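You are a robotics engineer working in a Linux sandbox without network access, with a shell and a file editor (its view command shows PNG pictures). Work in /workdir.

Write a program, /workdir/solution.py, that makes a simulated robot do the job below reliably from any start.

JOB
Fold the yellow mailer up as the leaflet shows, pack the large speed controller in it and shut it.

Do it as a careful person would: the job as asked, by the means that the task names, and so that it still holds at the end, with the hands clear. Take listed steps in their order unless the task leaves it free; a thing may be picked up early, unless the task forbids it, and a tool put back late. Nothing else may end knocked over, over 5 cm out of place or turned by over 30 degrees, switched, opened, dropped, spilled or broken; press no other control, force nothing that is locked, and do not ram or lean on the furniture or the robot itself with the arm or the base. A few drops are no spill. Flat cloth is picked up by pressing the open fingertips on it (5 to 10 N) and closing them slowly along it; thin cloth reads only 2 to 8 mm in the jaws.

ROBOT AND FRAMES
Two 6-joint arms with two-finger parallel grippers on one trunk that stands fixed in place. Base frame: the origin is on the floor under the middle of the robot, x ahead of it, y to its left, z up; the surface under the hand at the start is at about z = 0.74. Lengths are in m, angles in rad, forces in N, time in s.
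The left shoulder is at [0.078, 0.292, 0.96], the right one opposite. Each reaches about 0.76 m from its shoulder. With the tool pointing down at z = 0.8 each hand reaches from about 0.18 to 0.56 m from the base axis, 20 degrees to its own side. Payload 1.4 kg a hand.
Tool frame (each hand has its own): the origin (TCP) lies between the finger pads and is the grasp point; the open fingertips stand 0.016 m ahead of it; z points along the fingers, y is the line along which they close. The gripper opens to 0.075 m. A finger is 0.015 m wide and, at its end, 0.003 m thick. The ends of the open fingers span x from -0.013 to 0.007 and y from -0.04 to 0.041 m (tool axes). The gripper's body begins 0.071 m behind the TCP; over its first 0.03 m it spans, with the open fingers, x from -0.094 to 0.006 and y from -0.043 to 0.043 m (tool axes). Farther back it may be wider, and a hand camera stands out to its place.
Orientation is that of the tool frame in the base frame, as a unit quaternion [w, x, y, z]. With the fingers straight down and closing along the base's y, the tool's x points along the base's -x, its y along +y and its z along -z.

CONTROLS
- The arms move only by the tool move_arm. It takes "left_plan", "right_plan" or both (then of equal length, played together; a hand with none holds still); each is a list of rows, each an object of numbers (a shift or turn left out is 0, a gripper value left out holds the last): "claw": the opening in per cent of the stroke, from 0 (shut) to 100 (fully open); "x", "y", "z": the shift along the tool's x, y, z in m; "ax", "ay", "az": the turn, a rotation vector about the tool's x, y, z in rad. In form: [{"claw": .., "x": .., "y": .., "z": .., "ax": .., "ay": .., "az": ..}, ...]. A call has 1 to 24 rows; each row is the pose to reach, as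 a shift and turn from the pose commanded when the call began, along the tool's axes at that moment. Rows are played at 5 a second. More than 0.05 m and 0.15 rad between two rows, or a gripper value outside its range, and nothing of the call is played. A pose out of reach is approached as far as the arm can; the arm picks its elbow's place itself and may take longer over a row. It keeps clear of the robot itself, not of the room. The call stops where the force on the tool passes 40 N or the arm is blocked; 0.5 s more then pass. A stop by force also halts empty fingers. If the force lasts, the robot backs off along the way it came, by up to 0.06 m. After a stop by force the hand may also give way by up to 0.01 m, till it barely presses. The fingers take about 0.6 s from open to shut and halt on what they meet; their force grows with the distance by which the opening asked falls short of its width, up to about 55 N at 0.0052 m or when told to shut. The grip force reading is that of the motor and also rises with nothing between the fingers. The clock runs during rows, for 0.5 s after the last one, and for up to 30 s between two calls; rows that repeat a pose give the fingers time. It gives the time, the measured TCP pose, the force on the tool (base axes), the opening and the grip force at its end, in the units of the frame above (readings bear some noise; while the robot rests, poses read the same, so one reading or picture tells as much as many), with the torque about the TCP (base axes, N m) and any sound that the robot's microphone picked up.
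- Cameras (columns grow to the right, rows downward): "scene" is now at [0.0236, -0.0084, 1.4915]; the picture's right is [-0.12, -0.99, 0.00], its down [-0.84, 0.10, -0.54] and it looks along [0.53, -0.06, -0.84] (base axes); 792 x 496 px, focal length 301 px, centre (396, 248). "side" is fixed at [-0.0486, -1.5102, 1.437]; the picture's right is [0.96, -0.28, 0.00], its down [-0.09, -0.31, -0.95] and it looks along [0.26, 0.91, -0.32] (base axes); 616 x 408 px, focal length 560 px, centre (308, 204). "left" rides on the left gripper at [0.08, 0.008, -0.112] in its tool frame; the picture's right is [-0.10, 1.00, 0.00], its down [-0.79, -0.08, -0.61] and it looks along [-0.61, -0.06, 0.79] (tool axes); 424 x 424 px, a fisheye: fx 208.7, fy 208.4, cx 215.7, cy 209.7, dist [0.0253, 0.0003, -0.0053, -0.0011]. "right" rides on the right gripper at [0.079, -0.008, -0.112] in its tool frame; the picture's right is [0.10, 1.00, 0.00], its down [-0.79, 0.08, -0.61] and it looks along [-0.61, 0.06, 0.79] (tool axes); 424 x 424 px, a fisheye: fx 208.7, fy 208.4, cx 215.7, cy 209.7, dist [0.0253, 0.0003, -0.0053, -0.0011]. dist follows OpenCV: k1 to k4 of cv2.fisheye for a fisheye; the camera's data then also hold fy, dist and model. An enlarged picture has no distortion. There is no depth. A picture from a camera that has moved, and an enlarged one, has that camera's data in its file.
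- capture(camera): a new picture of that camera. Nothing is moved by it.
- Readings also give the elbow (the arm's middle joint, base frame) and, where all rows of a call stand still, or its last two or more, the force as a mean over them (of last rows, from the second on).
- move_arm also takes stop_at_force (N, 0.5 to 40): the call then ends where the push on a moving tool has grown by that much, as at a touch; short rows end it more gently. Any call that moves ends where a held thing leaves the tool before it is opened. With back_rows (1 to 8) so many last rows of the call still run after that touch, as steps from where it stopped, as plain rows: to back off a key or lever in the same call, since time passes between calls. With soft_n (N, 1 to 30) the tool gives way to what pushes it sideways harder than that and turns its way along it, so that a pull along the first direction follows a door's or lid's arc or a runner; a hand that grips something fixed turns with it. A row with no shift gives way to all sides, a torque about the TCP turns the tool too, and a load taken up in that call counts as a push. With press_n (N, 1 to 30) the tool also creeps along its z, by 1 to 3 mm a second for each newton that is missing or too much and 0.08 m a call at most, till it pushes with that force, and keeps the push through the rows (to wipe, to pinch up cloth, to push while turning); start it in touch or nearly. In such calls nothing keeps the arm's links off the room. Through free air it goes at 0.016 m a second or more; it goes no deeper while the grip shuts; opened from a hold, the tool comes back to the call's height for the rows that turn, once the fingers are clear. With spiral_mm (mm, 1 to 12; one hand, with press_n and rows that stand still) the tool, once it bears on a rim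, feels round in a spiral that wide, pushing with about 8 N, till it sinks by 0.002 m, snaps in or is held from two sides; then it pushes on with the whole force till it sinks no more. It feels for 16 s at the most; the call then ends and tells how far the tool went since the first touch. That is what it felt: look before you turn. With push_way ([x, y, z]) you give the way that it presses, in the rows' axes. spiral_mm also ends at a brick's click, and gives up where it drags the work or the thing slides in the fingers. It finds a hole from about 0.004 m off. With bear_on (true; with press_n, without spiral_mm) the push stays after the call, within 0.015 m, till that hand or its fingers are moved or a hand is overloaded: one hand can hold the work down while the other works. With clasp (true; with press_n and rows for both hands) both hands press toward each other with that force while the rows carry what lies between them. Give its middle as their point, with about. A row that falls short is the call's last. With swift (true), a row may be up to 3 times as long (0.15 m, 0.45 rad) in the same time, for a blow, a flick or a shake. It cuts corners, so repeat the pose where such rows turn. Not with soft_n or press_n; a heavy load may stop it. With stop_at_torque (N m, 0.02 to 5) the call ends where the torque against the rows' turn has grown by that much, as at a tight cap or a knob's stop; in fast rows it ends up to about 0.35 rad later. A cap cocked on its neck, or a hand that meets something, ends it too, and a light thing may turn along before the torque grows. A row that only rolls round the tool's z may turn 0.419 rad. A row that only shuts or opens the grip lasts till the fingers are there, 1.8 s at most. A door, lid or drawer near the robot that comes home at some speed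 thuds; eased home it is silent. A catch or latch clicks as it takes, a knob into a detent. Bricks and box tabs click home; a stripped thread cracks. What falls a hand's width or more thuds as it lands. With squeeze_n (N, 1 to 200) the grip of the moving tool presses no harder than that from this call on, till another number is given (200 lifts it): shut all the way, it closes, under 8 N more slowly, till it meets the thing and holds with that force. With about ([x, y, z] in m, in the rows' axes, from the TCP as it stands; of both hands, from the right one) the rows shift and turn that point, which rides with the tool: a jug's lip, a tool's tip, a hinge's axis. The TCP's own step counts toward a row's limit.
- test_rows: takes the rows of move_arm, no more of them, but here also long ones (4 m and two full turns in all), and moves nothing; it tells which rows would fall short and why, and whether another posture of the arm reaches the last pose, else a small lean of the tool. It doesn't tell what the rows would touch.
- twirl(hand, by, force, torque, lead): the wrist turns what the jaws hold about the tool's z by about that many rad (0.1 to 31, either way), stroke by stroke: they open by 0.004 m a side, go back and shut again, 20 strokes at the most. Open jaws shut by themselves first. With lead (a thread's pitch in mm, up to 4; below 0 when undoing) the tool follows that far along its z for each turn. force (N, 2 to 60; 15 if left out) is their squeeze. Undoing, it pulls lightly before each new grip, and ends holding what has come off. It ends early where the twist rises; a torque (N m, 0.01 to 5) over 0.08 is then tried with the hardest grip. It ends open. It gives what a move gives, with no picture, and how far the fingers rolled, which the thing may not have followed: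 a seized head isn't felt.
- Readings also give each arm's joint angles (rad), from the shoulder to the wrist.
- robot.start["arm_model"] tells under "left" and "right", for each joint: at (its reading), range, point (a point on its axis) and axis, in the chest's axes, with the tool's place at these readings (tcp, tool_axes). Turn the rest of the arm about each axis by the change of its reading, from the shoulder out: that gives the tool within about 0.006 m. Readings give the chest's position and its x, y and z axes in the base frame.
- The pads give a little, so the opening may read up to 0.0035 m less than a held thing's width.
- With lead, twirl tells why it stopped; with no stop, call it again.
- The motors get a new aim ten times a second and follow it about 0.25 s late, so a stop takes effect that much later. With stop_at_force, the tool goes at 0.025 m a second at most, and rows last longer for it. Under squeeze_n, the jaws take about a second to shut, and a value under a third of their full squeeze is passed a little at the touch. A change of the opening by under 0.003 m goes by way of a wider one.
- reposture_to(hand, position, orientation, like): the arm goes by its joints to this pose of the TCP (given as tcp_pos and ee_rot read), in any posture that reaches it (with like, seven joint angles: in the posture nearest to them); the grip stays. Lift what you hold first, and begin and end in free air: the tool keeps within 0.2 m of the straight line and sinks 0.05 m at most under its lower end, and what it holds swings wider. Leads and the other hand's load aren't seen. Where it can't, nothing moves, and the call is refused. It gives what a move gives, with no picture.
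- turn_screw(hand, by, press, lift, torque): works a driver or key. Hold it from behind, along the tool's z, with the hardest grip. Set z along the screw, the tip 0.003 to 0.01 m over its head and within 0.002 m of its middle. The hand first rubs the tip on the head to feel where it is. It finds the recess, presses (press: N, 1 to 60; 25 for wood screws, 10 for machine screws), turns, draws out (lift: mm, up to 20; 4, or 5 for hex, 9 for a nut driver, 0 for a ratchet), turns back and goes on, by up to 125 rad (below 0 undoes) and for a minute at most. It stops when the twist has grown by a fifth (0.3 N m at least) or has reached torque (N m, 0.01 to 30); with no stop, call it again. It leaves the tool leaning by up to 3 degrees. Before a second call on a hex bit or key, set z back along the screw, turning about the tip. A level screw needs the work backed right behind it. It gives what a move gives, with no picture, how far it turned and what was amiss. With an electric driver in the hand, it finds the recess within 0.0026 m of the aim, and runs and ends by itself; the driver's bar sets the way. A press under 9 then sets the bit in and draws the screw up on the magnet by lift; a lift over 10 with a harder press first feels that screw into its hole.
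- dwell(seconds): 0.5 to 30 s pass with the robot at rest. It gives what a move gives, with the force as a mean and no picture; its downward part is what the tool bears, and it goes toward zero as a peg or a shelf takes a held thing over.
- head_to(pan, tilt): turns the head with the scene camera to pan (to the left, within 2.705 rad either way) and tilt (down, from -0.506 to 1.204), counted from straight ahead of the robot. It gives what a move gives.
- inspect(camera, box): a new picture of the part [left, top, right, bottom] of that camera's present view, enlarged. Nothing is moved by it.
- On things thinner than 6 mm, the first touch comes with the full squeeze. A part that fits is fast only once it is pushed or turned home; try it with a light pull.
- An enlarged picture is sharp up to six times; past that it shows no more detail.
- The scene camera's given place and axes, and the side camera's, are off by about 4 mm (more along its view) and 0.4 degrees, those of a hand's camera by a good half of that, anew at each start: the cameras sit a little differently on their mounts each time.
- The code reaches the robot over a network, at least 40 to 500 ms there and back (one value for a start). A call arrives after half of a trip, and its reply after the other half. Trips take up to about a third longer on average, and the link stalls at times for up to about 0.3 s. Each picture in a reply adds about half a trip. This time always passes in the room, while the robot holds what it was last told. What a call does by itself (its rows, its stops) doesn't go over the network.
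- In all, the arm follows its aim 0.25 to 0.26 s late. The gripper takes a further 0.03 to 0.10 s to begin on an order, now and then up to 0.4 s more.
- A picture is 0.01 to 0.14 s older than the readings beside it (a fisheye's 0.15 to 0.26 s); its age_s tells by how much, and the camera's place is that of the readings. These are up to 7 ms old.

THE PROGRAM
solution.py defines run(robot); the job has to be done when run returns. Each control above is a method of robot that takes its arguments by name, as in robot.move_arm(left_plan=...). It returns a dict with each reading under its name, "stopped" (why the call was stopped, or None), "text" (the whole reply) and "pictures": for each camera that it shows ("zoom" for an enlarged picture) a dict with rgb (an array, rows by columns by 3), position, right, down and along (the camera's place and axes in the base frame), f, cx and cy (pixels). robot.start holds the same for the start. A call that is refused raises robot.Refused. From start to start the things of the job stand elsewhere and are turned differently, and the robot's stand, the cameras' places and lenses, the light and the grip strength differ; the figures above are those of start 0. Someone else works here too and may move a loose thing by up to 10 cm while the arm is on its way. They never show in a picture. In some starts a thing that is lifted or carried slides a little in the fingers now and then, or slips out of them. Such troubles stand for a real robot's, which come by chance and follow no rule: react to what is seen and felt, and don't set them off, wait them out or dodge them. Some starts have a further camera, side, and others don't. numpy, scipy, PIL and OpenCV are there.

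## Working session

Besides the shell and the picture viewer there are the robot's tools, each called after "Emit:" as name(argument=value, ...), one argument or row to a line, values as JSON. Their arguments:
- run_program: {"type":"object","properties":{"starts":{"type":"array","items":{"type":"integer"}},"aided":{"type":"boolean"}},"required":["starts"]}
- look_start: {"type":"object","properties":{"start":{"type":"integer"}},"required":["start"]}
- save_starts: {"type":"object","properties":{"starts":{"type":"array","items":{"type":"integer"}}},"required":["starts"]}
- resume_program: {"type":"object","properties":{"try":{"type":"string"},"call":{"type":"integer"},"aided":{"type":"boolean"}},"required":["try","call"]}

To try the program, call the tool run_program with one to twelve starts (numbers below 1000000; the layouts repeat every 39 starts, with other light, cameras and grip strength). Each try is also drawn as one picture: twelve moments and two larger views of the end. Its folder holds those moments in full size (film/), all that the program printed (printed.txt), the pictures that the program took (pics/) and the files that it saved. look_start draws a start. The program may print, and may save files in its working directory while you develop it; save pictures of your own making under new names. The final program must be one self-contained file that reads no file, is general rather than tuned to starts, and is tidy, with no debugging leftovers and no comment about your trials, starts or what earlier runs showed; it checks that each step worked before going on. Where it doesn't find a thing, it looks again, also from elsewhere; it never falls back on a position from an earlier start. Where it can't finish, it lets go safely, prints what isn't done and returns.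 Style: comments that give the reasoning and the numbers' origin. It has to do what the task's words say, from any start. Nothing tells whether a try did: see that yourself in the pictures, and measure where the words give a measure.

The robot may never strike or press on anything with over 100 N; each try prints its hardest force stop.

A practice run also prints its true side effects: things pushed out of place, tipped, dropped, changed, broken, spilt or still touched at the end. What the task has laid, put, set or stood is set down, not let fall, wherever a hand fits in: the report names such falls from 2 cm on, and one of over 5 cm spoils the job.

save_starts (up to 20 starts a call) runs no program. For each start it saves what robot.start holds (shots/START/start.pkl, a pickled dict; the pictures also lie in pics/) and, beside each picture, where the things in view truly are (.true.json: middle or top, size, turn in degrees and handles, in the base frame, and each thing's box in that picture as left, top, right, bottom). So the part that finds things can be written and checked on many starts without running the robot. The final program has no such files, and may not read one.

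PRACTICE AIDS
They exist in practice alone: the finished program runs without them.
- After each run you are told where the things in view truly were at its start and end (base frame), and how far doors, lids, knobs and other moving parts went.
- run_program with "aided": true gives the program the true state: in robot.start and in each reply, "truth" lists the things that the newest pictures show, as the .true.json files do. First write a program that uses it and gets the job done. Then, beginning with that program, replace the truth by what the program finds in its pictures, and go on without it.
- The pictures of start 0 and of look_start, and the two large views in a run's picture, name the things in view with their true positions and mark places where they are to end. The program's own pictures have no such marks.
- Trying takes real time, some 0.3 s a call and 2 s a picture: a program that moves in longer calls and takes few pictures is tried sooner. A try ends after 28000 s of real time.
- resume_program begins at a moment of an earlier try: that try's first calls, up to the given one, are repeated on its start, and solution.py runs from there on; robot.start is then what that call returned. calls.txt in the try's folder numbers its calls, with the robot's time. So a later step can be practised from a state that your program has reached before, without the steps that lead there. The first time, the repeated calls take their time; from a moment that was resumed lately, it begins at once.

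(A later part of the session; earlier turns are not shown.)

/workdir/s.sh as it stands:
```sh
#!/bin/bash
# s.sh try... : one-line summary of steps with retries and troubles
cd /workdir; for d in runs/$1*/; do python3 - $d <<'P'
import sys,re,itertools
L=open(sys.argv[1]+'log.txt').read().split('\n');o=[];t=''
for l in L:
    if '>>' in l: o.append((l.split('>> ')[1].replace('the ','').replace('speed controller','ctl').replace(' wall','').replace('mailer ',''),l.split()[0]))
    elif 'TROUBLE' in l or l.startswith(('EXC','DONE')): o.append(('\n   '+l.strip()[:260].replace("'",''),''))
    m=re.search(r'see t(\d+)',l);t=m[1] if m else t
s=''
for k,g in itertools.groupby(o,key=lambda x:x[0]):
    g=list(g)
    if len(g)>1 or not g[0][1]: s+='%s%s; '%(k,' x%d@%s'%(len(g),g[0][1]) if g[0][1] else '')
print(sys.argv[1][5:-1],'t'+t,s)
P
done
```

Emit:
run_program(
  starts=[0,2,8,17,23,34],
  aided=true,
)

```text
start 0: the program ran to its end; ended at 1556 s after 609 calls; force stops 0; side effects: none; picture: runs/092_start0/film.png
truly, at the start (base frame, m): yellow mailer middle [0.349, 0.117, 0.741], turned -29.0 degrees; large speed controller middle [0.391, -0.152, 0.758], turned 13.0 degrees; yellow mailer inside top [0.351, 0.121, 0.743], turned -29.0 degrees; orange lead middle [0.27, -0.465, 0.743]; orange plug middle [0.267, -0.348, 0.746], turned 0.0 degrees; blue lead middle [0.325, -0.465, 0.743]; blue plug middle [0.322, -0.348, 0.746], turned 0.0 degrees; red lead middle [0.215, -0.465, 0.743]; red plug middle [0.212, -0.351, 0.746], turned 0.0 degrees; yellow mailer left outer wall middle [0.253, 0.171, 0.741], turned to -0.0 degrees (shut 90.0, open 0.0); yellow mailer left back ear middle [0.298, 0.234, 0.741], turned to 0.0 degrees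 (shut 90.0, open 0.0); yellow mailer left wall top middle [0.227, 0.186, 0.741], turned to -0.0 degrees (shut 90.0, open 0.0); yellow mailer left inner wall middle [0.202, 0.2, 0.741], turned to -0.0 degrees (shut 90.0, open 0.0); yellow mailer left front ear middle [0.223, 0.101, 0.741], turned to -0.0 degrees (shut 90.0, open 0.0); yellow mailer back wall middle [0.388, 0.185, 0.741], turned to -0.0 degrees (shut 90.0, open 0.0); orange plug middle [0.267, -0.581, 0.746], turned -180.0 degrees
truly, at the end (base frame, m): yellow mailer middle [0.378, 0.071, 0.741], turned -88.0 degrees; large speed controller middle [0.346, -0.086, 0.758], turned 2.0 degrees; yellow mailer inside top [0.382, 0.071, 0.743], turned -88.0 degrees; yellow mailer right wall top middle [0.382, -0.009, 0.795], turned to 86.9 degrees (shut 90.0, open 0.0); yellow mailer left wall top middle [0.375, 0.151, 0.795], turned to 85.9 degrees (shut 90.0, open 0.0); yellow mailer left lid wing middle [0.416, 0.143, 0.846], turned to 95.5 degrees (shut 90.0, open 0.0); yellow mailer right lid wing middle [0.421, 0.003, 0.846], turned to 95.3 degrees (shut 90.0, open 0.0); yellow mailer right outer wall middle [0.382, -0.012, 0.768], turned to 89.4 degrees (shut 90.0, open 0.0); yellow mailer right front ear middle [0.351, -0.01, 0.768], turned to 89.4 degrees (shut 90.0, open 0.0); yellow mailer left outer wall middle [0.375, 0.155, 0.768], turned to 89.4 degrees (shut 90.0, open 0.0); yellow mailer left front ear middle [0.345, 0.15, 0.768], turned to 89.4 degrees (shut 90.0, open 0.0); yellow mailer right inner wall middle [0.381, -0.005, 0.769], turned to 92.4 degrees (shut 90.0, open 0.0); yellow mailer left inner wall middle [0.375, 0.147, 0.769], turned to 93.3 degrees (shut 90.0, open 0.0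); yellow mailer right back ear middle [0.413, -0.008, 0.768], turned to 89.4 degrees (shut 90.0, open 0.0); yellow mailer left back ear middle [0.406, 0.152, 0.768], turned to 89.4 degrees (shut 90.0, open 0.0); blue plug middle [0.322, -0.348, 0.746], turned 0.0 degrees
truly, parts that move: yellow mailer left outer wall turns from 90 (shut) to 0 (open) degrees: -0 at the start, -1.5 to 90.5 on the way, 89.4 at the end; yellow mailer left back ear turns from 90 (shut) to 0 (open) degrees: 0 at the start, -44.2 to 152.1 on the way, 89.4 at the end; yellow mailer left wall top turns from 90 (shut) to 0 (open) degrees: -0 at the start, -3 to 99 on the way, 85.9 at the end; yellow mailer left inner wall turns from 90 (shut) to 0 (open) degrees: -0 at the start, -0 to 100.6 on the way, 93.3 at the end; yellow mailer left front ear turns from 90 (shut) to 0 (open) degrees: -0 at the start, -30.1 to 153.3 on the way, 89.4 at the end; yellow mailer back wall turns from 90 (shut) to 0 (open) degrees: -0 at the start, -0 to 152.5 on the way, 85.1 at the end; yellow mailer left lid wing turns from 90 (shut) to 0 (open) degrees: 0 at the start, 0 to 164.1 on the way, 95.5 at the end; yellow mailer tuck flap turns from 90 (shut) to 0 (open) degrees: -0 at the start, -4.7 to 1.1 on the way, 1.1 at the end

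start 2: the program ran to its end; ended at 1192 s after 474 calls; force stops 0; side effects: none; picture: runs/092_start2/film.png
truly, at the start (base frame, m): yellow mailer middle [0.232, 0.086, 0.741], turned -88.0 degrees; large speed controller middle [0.405, -0.169, 0.758], turned 152.0 degrees; yellow mailer inside top [0.236, 0.086, 0.743], turned -88.0 degrees; yellow mailer left back ear middle [0.305, 0.191, 0.741], turned to 0.0 degrees (shut 90.0, open 0.0); yellow mailer left lid wing middle [0.384, 0.183, 0.741], turned to 0.0 degrees (shut 90.0, open 0.0); yellow mailer right inner wall middle [0.238, -0.082, 0.741], turned to 0.0 degrees (shut 90.0, open 0.0); yellow mailer right wall top middle [0.237, -0.054, 0.741], turned to -0.0 degrees (shut 90.0, open 0.0); yellow mailer right back ear middle [0.312, -0.013, 0.741], turned to 0.0 degrees (shut 90.0, open 0.0); yellow mailer left outer wall middle [0.228, 0.196, 0.741], turned to -0.0 degrees (shut 90.0, open 0.0); yellow mailer left wall top middle [0.227, 0.226, 0.741], turned to -0.0 degrees (shut 90.0, open 0.0); yellow mailer right outer wall middle [0.236, -0.024, 0.741], turned to -0.0 degrees (shut 90.0, open 0.0); blue plug middle [0.322, -0.248, 0.746], turned 0.0 degrees; yellow mailer left inner wall middle [0.226, 0.255, 0.741], turned to -0.0 degrees (shut 90.0, open 0.0); orange plug middle [0.267, -0.248, 0.746], turned 0.0 degrees; yellow mailer back wall middle [0.31, 0.089, 0.741], turned to -0.0 degrees (shut 90.0, open 0.0); yellow mailer lid middle [0.386, 0.092, 0.741], turned to -0.0 degrees (shut 90.0, open 0.0)
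truly, at the end (base frame, m): yellow mailer middle [0.397, 0.056, 0.741], turned -86.0 degrees; large speed controller middle [0.403, 0.055, 0.761], turned -176.0 degrees; yellow mailer inside top [0.401, 0.056, 0.743], turned -86.0 degrees; orange lead middle [0.27, -0.365, 0.743]; blue lead middle [0.325, -0.365, 0.743]; red lead middle [0.215, -0.365, 0.743]; orange plug middle [0.267, -0.481, 0.746], turned -180.0 degrees; blue plug middle [0.322, -0.481, 0.746], turned -180.0 degrees; red plug middle [0.212, -0.479, 0.746], turned -180.0 degrees; orange plug middle [0.267, -0.248, 0.746], turned 0.0 degrees; blue plug middle [0.322, -0.248, 0.746], turned 0.0 degrees; red plug middle [0.212, -0.251, 0.746], turned 0.0 degrees; yellow mailer left wall top middle [0.392, 0.136, 0.795], turned to 86.1 degrees (shut 90.0, open 0.0); yellow mailer left front ear middle [0.359, 0.133, 0.769], turned to 89.4 degrees (shut 90.0, open 0.0); yellow mailer left outer wall middle [0.391, 0.139, 0.768], turned to 89.5 degrees (shut 90.0, open 0.0); yellow mailer left inner wall middle [0.392, 0.132, 0.769], turned to 93.1 degrees (shut 90.0, open 0.0)
truly, parts that move: yellow mailer left back ear turns from 90 (shut) to 0 (open) degrees: 0 at the start, -26.8 to 155.1 on the way, 89.4 at the end; yellow mailer left lid wing turns from 90 (shut) to 0 (open) degrees: 0 at the start, 0 to 165.8 on the way, 94.9 at the end; yellow mailer right inner wall turns from 90 (shut) to 0 (open) degrees: 0 at the start, 0 to 102.9 on the way, 93.9 at the end; yellow mailer right wall top turns from 90 (shut) to 0 (open) degrees: -0 at the start, -3.7 to 99 on the way, 85.3 at the end; yellow mailer right back ear turns from 90 (shut) to 0 (open) degrees: 0 at the start, -26.8 to 155.3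 on the way, 89.4 at the end; yellow mailer left outer wall turns from 90 (shut) to 0 (open) degrees: -0 at the start, -1.5 to 90.5 on the way, 89.5 at the end; yellow mailer left wall top turns from 90 (shut) to 0 (open) degrees: -0 at the start, -3 to 98.8 on the way, 86.1 at the end; yellow mailer right outer wall turns from 90 (shut) to 0 (open) degrees: -0 at the start, -1.6 to 90.5 on the way, 89.5 at the end

start 8: the program ran to its end; ended at 368 s after 167 calls; force stops 7, the hardest at 40 N; side effects: none; picture: runs/092_start8/film.png
truly, at the start (base frame, m): yellow mailer middle [0.416, 0.102, 0.741], turned 126.0 degrees; large speed controller middle [0.479, -0.162, 0.758], turned 62.0 degrees; yellow mailer inside top [0.412, 0.1, 0.743], turned 126.0 degrees; yellow mailer right outer wall middle [0.351, 0.192, 0.741], turned to -0.0 degrees (shut 90.0, open 0.0); yellow mailer right wall top middle [0.334, 0.216, 0.741], turned to -0.0 degrees (shut 90.0, open 0.0); blue lead middle [0.325, -0.465, 0.743]; yellow mailer right inner wall middle [0.317, 0.239, 0.741], turned to -0.0 degrees (shut 90.0, open 0.0); yellow mailer right back ear middle [0.294, 0.141, 0.741], turned to 0.0 degrees (shut 90.0, open 0.0); blue plug middle [0.322, -0.581, 0.746], turned 180.0 degrees; yellow mailer right front ear middle [0.418, 0.23, 0.741], turned to -0.0 degrees (shut 90.0, open 0.0); orange lead middle [0.27, -0.465, 0.743]; orange plug middle [0.267, -0.581, 0.746], turned 180.0 degrees; red lead middle [0.215, -0.465, 0.743]; yellow mailer back wall middle [0.352, 0.057, 0.741], turned to -0.0 degrees (shut 90.0, open 0.0); yellow mailer front wall middle [0.479, 0.147, 0.741], turned to 0.0 degrees (shut 90.0, open 0.0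); red plug middle [0.212, -0.579, 0.746], turned 180.0 degrees
truly, at the end (base frame, m): yellow mailer middle [0.401, 0.093, 0.742], turned -153.0 degrees; large speed controller middle [0.583, -0.225, 0.758], turned 10.0 degrees; yellow mailer inside top [0.403, 0.089, 0.743], turned -153.0 degrees; orange plug middle [0.267, -0.349, 0.746], turned 0.0 degrees; blue plug middle [0.322, -0.349, 0.746], turned 0.0 degrees; red plug middle [0.212, -0.351, 0.746], turned 0.0 degrees; orange lead middle [0.27, -0.465, 0.743]; blue lead middle [0.325, -0.465, 0.743]; red lead middle [0.215, -0.465, 0.743]; orange plug middle [0.267, -0.581, 0.746], turned 180.0 degrees; blue plug middle [0.322, -0.581, 0.746], turned 180.0 degrees; red plug middle [0.212, -0.579, 0.746], turned 180.0 degrees; yellow mailer front wall middle [0.366, 0.162, 0.742], turned to -0.1 degrees (shut 90.0, open 0.0); yellow mailer left front ear middle [0.458, 0.207, 0.742], turned to 0.9 degrees (shut 90.0, open 0.0); yellow mailer right front ear middle [0.275, 0.115, 0.742], turned to 0.3 degrees (shut 90.0, open 0.0); yellow mailer right lid wing middle [0.389, -0.087, 0.742], turned to 0.6 degrees (shut 90.0, open 0.0)
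truly, parts that move: yellow mailer right outer wall turns from 90 (shut) to 0 (open) degrees: -0 at the start, -0 to 0.2 on the way, 0 at the end; yellow mailer right wall top turns from 90 (shut) to 0 (open) degrees: -0 at the start, -0 to -0 on the way, -0 at the end; yellow mailer right inner wall turns from 90 (shut) to 0 (open) degrees: -0 at the start, -0 to -0 on the way, -0 at the end; yellow mailer right back ear turns from 90 (shut) to 0 (open) degrees: 0 at the start, 0 to 0.5 on the way, 0.5 at the end; yellow mailer right front ear turns from 90 (shut) to 0 (open) degrees: -0 at the start, -0 to 0.3 on the way, 0.3 at the end; yellow mailer back wall turns from 90 (shut) to 0 (open) degrees: -0 at the start, -0 to 0.1 on the way, 0 at the end; yellow mailer front wall turns from 90 (shut) to 0 (open) degrees: 0 at the start, -0.1 to 0 on the way, -0.1 at the end; yellow mailer left outer wall turns from 90 (shut) to 0 (open) degrees: -0 at the start, -0 to 0.1 on the way, 0 at the end

start 17: the program ran to its end; ended at 1296 s after 504 calls; force stops 0; side effects: none; picture: runs/092_start17/film.png
truly, at the start (base frame, m): yellow mailer middle [0.384, 0.1, 0.741], turned -49.0 degrees; large speed controller middle [0.225, -0.045, 0.758], turned -85.0 degrees; yellow mailer inside top [0.387, 0.103, 0.743], turned -49.0 degrees; yellow mailer left back ear middle [0.374, 0.228, 0.741], turned to 0.0 degrees (shut 90.0, open 0.0); yellow mailer left lid wing middle [0.441, 0.271, 0.741], turned to 0.0 degrees (shut 90.0, open 0.0); yellow mailer left wall top middle [0.292, 0.206, 0.741], turned to -0.0 degrees (shut 90.0, open 0.0); yellow mailer left inner wall middle [0.273, 0.228, 0.741], turned to -0.0 degrees (shut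 90.0, open 0.0); yellow mailer left outer wall middle [0.311, 0.183, 0.741], turned to -0.0 degrees (shut 90.0, open 0.0); yellow mailer front wall middle [0.325, 0.049, 0.741], turned to 0.0 degrees (shut 90.0, open 0.0); yellow mailer right front ear middle [0.393, -0.027, 0.741], turned to -0.0 degrees (shut 90.0, open 0.0); yellow mailer back wall middle [0.443, 0.152, 0.741], turned to -0.0 degrees (shut 90.0, open 0.0); yellow mailer lid middle [0.5, 0.202, 0.741], turned to -0.0 degrees (shut 90.0, open 0.0); yellow mailer left front ear middle [0.259, 0.127, 0.741], turned to -0.0 degrees (shut 90.0, open 0.0); yellow mailer right outer wall middle [0.456, 0.017, 0.741], turned to -0.0 degrees (shut 90.0, open 0.0); yellow mailer tuck flap middle [0.555, 0.249, 0.741], turned to -0.0 degrees (shut 90.0, open 0.0); yellow mailer right wall top middle [0.475, -0.005, 0.741], turned to -0.0 degrees (shut 90.0, open 0.0)
truly, at the end (base frame, m): yellow mailer middle [0.402, 0.054, 0.741], turned -86.0 degrees; large speed controller middle [0.409, 0.054, 0.761], turned -85.0 degrees; yellow mailer inside top [0.406, 0.054, 0.743], turned -86.0 degrees; orange plug middle [0.267, -0.348, 0.746], turned 0.0 degrees; blue plug middle [0.322, -0.348, 0.746], turned 0.0 degrees; red plug middle [0.212, -0.351, 0.746], turned 0.0 degrees; orange lead middle [0.27, -0.465, 0.743]; blue lead middle [0.325, -0.465, 0.743]; red lead middle [0.215, -0.465, 0.743]; orange plug middle [0.267, -0.581, 0.746], turned -180.0 degrees; blue plug middle [0.322, -0.581, 0.746], turned -180.0 degrees; red plug middle [0.212, -0.579, 0.746], turned -180.0 degrees; yellow mailer left wall top middle [0.395, 0.134, 0.795], turned to 86.0 degrees (shut 90.0, open 0.0); yellow mailer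 left front ear middle [0.363, 0.131, 0.769], turned to 89.4 degrees (shut 90.0, open 0.0); yellow mailer left outer wall middle [0.395, 0.137, 0.768], turned to 89.5 degrees (shut 90.0, open 0.0); yellow mailer left inner wall middle [0.396, 0.13, 0.769], turned to 93.2 degrees (shut 90.0, open 0.0)
truly, parts that move: yellow mailer left back ear turns from 90 (shut) to 0 (open) degrees: 0 at the start, -26.9 to 155.7 on the way, 89.4 at the end; yellow mailer left lid wing turns from 90 (shut) to 0 (open) degrees: 0 at the start, 0 to 165.8 on the way, 93.2 at the end; yellow mailer left wall top turns from 90 (shut) to 0 (open) degrees: -0 at the start, -3 to 98.8 on the way, 86 at the end; yellow mailer left inner wall turns from 90 (shut) to 0 (open) degrees: -0 at the start, -0 to 105.8 on the way, 93.2 at the end; yellow mailer left outer wall turns from 90 (shut) to 0 (open) degrees: -0 at the start, -1.4 to 90.5 on the way, 89.5 at the end; yellow mailer front wall turns from 90 (shut) to 0 (open) degrees: 0 at the start, 0 to 147.4 on the way, 83.2 at the end; yellow mailer right front ear turns from 90 (shut) to 0 (open) degrees: -0 at the start, -30.4 to 150.7 on the way, 89.4 at the end; yellow mailer back wall turns from 90 (shut) to 0 (open) degrees: -0 at the start, -0 to 147.6 on the way, 91 at the end

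start 23: the program ran to its end; ended at 1669 s after 672 calls; force stops 0; side effects: none; picture: runs/092_start23/film.png
truly, at the start (base frame, m): yellow mailer middle [0.326, 0.329, 0.741], turned -105.0 degrees; large speed controller middle [0.286, -0.036, 0.758], turned -164.0 degrees; yellow mailer inside top [0.33, 0.328, 0.743], turned -105.0 degrees; yellow mailer right inner wall middle [0.281, 0.166, 0.741], turned to -0.0 degrees (shut 90.0, open 0.0); yellow mailer right wall top middle [0.289, 0.194, 0.741], turned to -0.0 degrees (shut 90.0, open 0.0); yellow mailer right outer wall middle [0.297, 0.223, 0.741], turned to -0.0 degrees (shut 90.0, open 0.0); yellow mailer front wall middle [0.251, 0.349, 0.741], turned to 0.0 degrees (shut 90.0, open 0.0); yellow mailer right back ear middle [0.373, 0.21, 0.741], turned to 0.0 degrees (shut 90.0, open 0.0); yellow mailer right front ear middle [0.225, 0.251, 0.741], turned to -0.0 degrees (shut 90.0, open 0.0); yellow mailer left front ear middle [0.279, 0.448, 0.741], turned to -0.0 degrees (shut 90.0, open 0.0); yellow mailer left outer wall middle [0.355, 0.435, 0.741], turned to -0.0 degrees (shut 90.0, open 0.0); yellow mailer back wall middle [0.401, 0.308, 0.741], turned to -0.0 degrees (shut 90.0, open 0.0); yellow mailer left wall top middle [0.363, 0.463, 0.741], turned to -0.0 degrees (shut 90.0, open 0.0); orange plug middle [0.267, -0.199, 0.746], turned 0.0 degrees; yellow mailer right lid wing middle [0.451, 0.2, 0.741], turned to 0.0 degrees (shut 90.0, open 0.0); red plug middle [0.212, -0.201, 0.746], turned 0.0 degrees
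truly, at the end (base frame, m): yellow mailer middle [0.394, 0.046, 0.741], turned -80.0 degrees; large speed controller middle [0.4, 0.048, 0.761], turned 98.0 degrees; yellow mailer inside top [0.398, 0.047, 0.743], turned -80.0 degrees; blue plug middle [0.322, -0.199, 0.746], turned 0.0 degrees; yellow mailer right wall top middle [0.408, -0.033, 0.795], turned to 86.3 degrees (shut 90.0, open 0.0); yellow mailer right lid wing middle [0.404, -0.024, 0.807], turned to 94.0 degrees (shut 90.0, open 0.0); yellow mailer right outer wall middle [0.409, -0.036, 0.768], turned to 89.5 degrees (shut 90.0, open 0.0); yellow mailer right front ear middle [0.38, -0.037, 0.766], turned to 89.4 degrees (shut 90.0, open 0.0); yellow mailer left wall top middle [0.38, 0.125, 0.795], turned to 86.1 degrees (shut 90.0, open 0.0); yellow mailer right inner wall middle [0.407, -0.029, 0.769], turned to 92.9 degrees (shut 90.0, open 0.0); orange plug middle [0.267, -0.199, 0.746], turned 0.0 degrees; yellow mailer left lid wing middle [0.379, 0.115, 0.807], turned to 94.3 degrees (shut 90.0, open 0.0); yellow mailer right back ear middle [0.436, -0.028, 0.766], turned to 89.4 degrees (shut 90.0, open 0.0); yellow mailer left outer wall middle [0.38, 0.129, 0.768], turned to 89.5 degrees (shut 90.0, open 0.0); yellow mailer left front ear middle [0.352, 0.12, 0.766], turned to 89.4 degrees (shut 90.0, open 0.0); blue lead middle [0.325, -0.315, 0.743]
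truly, parts that move: yellow mailer right inner wall turns from 90 (shut) to 0 (open) degrees: -0 at the start, -0 to 95.6 on the way, 92.9 at the end; yellow mailer right wall top turns from 90 (shut) to 0 (open) degrees: -0 at the start, -3.9 to 98.7 on the way, 86.3 at the end; yellow mailer right outer wall turns from 90 (shut) to 0 (open) degrees: -0 at the start, -1.8 to 90.4 on the way, 89.5 at the end; yellow mailer front wall turns from 90 (shut) to 0 (open) degrees: 0 at the start, 0 to 147.1 on the way, 91.4 at the end; yellow mailer right back ear turns from 90 (shut) to 0 (open) degrees: 0 at the start, -27.8 to 154.8 on the way, 89.4 at the end; yellow mailer right front ear turns from 90 (shut) to 0 (open) degrees: -0 at the start, -28.7 to 149.5 on the way, 89.4 at the end; yellow mailer left front ear turns from 90 (shut) to 0 (open) degrees: -0 at the start, -28.7 to 152 on the way, 89.4 at the end; yellow mailer left outer wall turns from 90 (shut) to 0 (open) degrees: -0 at the start, -1.8 to 90.5 on the way, 89.5 at the end

start 34: the program ran to its end; ended at 1107 s after 483 calls; force stops 0; side effects: none; picture: runs/092_start34/film.png
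truly, at the start (base frame, m): yellow mailer middle [0.444, 0.002, 0.741], turned -111.0 degrees; large speed controller middle [0.657, -0.182, 0.758], turned 132.0 degrees; yellow mailer inside top [0.448, 0.001, 0.743], turned -111.0 degrees; yellow mailer left front ear middle [0.408, 0.125, 0.741], turned to -0.0 degrees (shut 90.0, open 0.0); yellow mailer front wall middle [0.372, 0.029, 0.741], turned to 0.0 degrees (shut 90.0, open 0.0); yellow mailer left outer wall middle [0.483, 0.105, 0.741], turned to -0.0 degrees (shut 90.0, open 0.0); yellow mailer right front ear middle [0.337, -0.067, 0.741], turned to -0.0 degrees (shut 90.0, open 0.0); yellow mailer left wall top middle [0.493, 0.133, 0.741], turned to -0.0 degrees (shut 90.0, open 0.0); yellow mailer right inner wall middle [0.385, -0.156, 0.741], turned to -0.0 degrees (shut 90.0, open 0.0); yellow mailer left inner wall middle [0.504, 0.16, 0.741], turned to -0.0 degrees (shut 90.0, open 0.0); yellow mailer right wall top middle [0.395, -0.129, 0.741], turned to -0.0 degrees (shut 90.0, open 0.0); yellow mailer right outer wall middle [0.406, -0.101, 0.741], turned to -0.0 degrees (shut 90.0, open 0.0); yellow mailer left back ear middle [0.552, 0.071, 0.741], turned to 0.0 degrees (shut 90.0, open 0.0); yellow mailer back wall middle [0.518, -0.025, 0.741], turned to -0.0 degrees (shut 90.0, open 0.0); red plug middle [0.362, -0.351, 0.746], turned 0.0 degrees; yellow mailer right back ear middle [0.48, -0.12, 0.741], turned to 0.0 degrees (shut 90.0, open 0.0)
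truly, at the end (base frame, m): yellow mailer middle [0.405, 0.057, 0.741], turned -83.0 degrees; large speed controller middle [0.41, 0.055, 0.761], turned 98.0 degrees; yellow mailer inside top [0.409, 0.057, 0.743], turned -83.0 degrees; red plug middle [0.362, -0.351, 0.746], turned 0.0 degrees; red lead middle [0.365, -0.465, 0.743]; orange plug middle [0.417, -0.349, 0.746], turned 0.0 degrees; orange lead middle [0.42, -0.465, 0.743]; blue plug middle [0.472, -0.349, 0.746], turned 0.0 degrees; red plug middle [0.362, -0.579, 0.746], turned 180.0 degrees; blue lead middle [0.475, -0.465, 0.743]; yellow mailer left wall top middle [0.394, 0.136, 0.795], turned to 85.3 degrees (shut 90.0, open 0.0); yellow mailer left front ear middle [0.365, 0.132, 0.767], turned to 89.4 degrees (shut 90.0, open 0.0); orange plug middle [0.417, -0.581, 0.746], turned 180.0 degrees; yellow mailer left outer wall middle [0.394, 0.139, 0.768], turned to 89.5 degrees (shut 90.0, open 0.0); yellow mailer left inner wall middle [0.395, 0.132, 0.769], turned to 93.9 degrees (shut 90.0, open 0.0); yellow mailer left lid wing middle [0.396, 0.127, 0.773], turned to 93.3 degrees (shut 90.0, open 0.0)
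truly, parts that move: yellow mailer left front ear turns from 90 (shut) to 0 (open) degrees: -0 at the start, -28 to 151.3 on the way, 89.4 at the end; yellow mailer front wall turns from 90 (shut) to 0 (open) degrees: 0 at the start, 0 to 147 on the way, 89 at the end; yellow mailer left outer wall turns from 90 (shut) to 0 (open) degrees: -0 at the start, -1.3 to 90.5 on the way, 89.5 at the end; yellow mailer right front ear turns from 90 (shut) to 0 (open) degrees: -0 at the start, -28 to 151.6 on the way, 89.4 at the end; yellow mailer left wall top turns from 90 (shut) to 0 (open) degrees: -0 at the start, -2.8 to 99 on the way, 85.3 at the end; yellow mailer right inner wall turns from 90 (shut) to 0 (open) degrees: -0 at the start, -0 to 107 on the way, 95.1 at the end; yellow mailer left inner wall turns from 90 (shut) to 0 (open) degrees: -0 at the start, -0 to 103.7 on the way, 93.9 at the end; yellow mailer right wall top turns from 90 (shut) to 0 (open) degrees: -0 at the start, -3.7 to 93.2 on the way, 84.1 at the end
```

```bash
cd /workdir; ./s.sh 092; grep seen_lid runs/092*/log.txt
```

```text
092_start0 t1554 pry up front x4@158; fold back x2@228; 
   TROUBLE [step, move, follow, follow] Failed(a hand fell short); 
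   TROUBLE [set_aside, pick_controller, move, follow, follow] Failed(a hand fell short); 
   TROUBLE [set_aside, pick_controller, move, follow, follow] Failed(a hand fell short); 
   TROUBLE [set_aside, pick_controller, move, follow, follow] Failed(a hand fell short); 
   TROUBLE [set_aside, pick_controller, move, follow, follow] Failed(a hand fell short); 
   TROUBLE [set_aside, pick_controller, move, follow, follow] Failed(a hand fell short); 
   TROUBLE [step, clear_controller, clear_controller, ensure] Failed(could not set the speed controller aside: a hand fell short); 
   TROUBLE [set_aside, pick_controller, move, follow, follow] Failed(a hand fell short); 
   TROUBLE [set_aside, pick_controller, move, follow, follow] Failed(a hand fell short); 
   TROUBLE [set_aside, pick_controller, move, follow, follow] Failed(a hand fell short); 
   TROUBLE [set_aside, pick_controller, move, follow, follow] Failed(a hand fell short); 
   TROUBLE [set_aside, pick_controller, move, follow, follow] Failed(a hand fell short); 
   TROUBLE [step, clear_controller, clear_controller, ensure] Failed(could not set the speed controller aside: a hand fell short); 
   TROUBLE [set_aside, pick_controller, move, follow, follow] Failed(a hand fell short); 
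   TROUBLE [set_aside, pick_controller, move, follow, follow] Failed(a hand fell short); 
   TROUBLE [set_aside, pick_controller, move, follow, follow] Failed(a hand fell short); 
   TROUBLE [set_aside, pick_controller, move, follow, follow] Failed(a hand fell short); 
   TROUBLE [set_aside, pick_controller, move, follow, follow] Failed(a hand fell short); 
   TROUBLE [step, clear_controller, clear_controller, ensure] Failed(could not set the speed controller aside: a hand fell short); 
   EXC [(experiment, 2135), (do_job, 1961), (pack, 2073), (pack, 1798), (ensure, 2099), (ensure, 1140)] Failed(could not pack the speed controller: could not set the speed controller aside: a hand fell short); 
092_start17 t1291 set ctl aside x2@24; pry up front x5@168; 
   DONE; 
092_start2 t1188 pry up front x5@145; 
   DONE; 
092_start23 t1663 slide into reach x4@50; loosen back x3@129; pry up front x4@215; slide on x2@280; shut lid x4@517; 
   EXC [(experiment, 2135), (do_job, 1963), (shut, 1941), (ensure, 2099), (ensure, 1140)] Failed(could not shut the lid: it did not stay so); 
092_start34 t1102 pry up front x4@153; 
   DONE; 
092_start8 t 
   TROUBLE [set_aside] Failed(the speed controller is no longer where it was); slide into reach x2@60; 
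   TROUBLE [stroke, slide_blank, slide, move, follow, follow] Failed(stopped in row 8 (left hand): the force on the tool passed its; 
   TROUBLE [stroke, slide_blank, slide, move, follow, follow] Failed(stopped in row 8 (left hand): the force on the tool passed its; 
   TROUBLE [stroke, slide_blank, slide, move, follow, follow] Failed(stopped in row 4 (left hand): the force on the tool passed its; 
   TROUBLE [stroke, slide_blank, slide, move, follow, follow] Failed(stopped in row 5 (left hand): the force on the tool passed its; 
   TROUBLE [stroke, slide_blank, slide, move, follow, follow] Failed(stopped in row 10 (left hand): the force on the tool passed it; 
   TROUBLE [stroke, slide_blank, slide, move, follow, follow] Failed(stopped in row 8 (left hand): the force on the tool passed its; 
   TROUBLE [stroke, slide_blank, slide, move, follow, follow] Failed(stopped in row 9 (left hand): the force on the tool passed its; 
   EXC [(experiment, 2135), (do_job, 1946), (lay_out, 2061), (lay_out, 1351), (ensure, 2099), (ensure, 1140)] Failed(could not slide the mailer into reach: stopped in row 9 (left hand): the force on the tool passed its limit at 40 N (the readings are; 
runs/092_start17/log.txt:502 seen_lid 89 {}
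runs/092_start2/log.txt:472 seen_lid 89 {}
runs/092_start23/log.txt:552 seen_lid None {}
runs/092_start23/log.txt:591 seen_lid None {}
runs/092_start23/log.txt:632 seen_lid None {}
runs/092_start23/log.txt:669 seen_lid None {}
runs/092_start34/log.txt:481 seen_lid 89 {}
```

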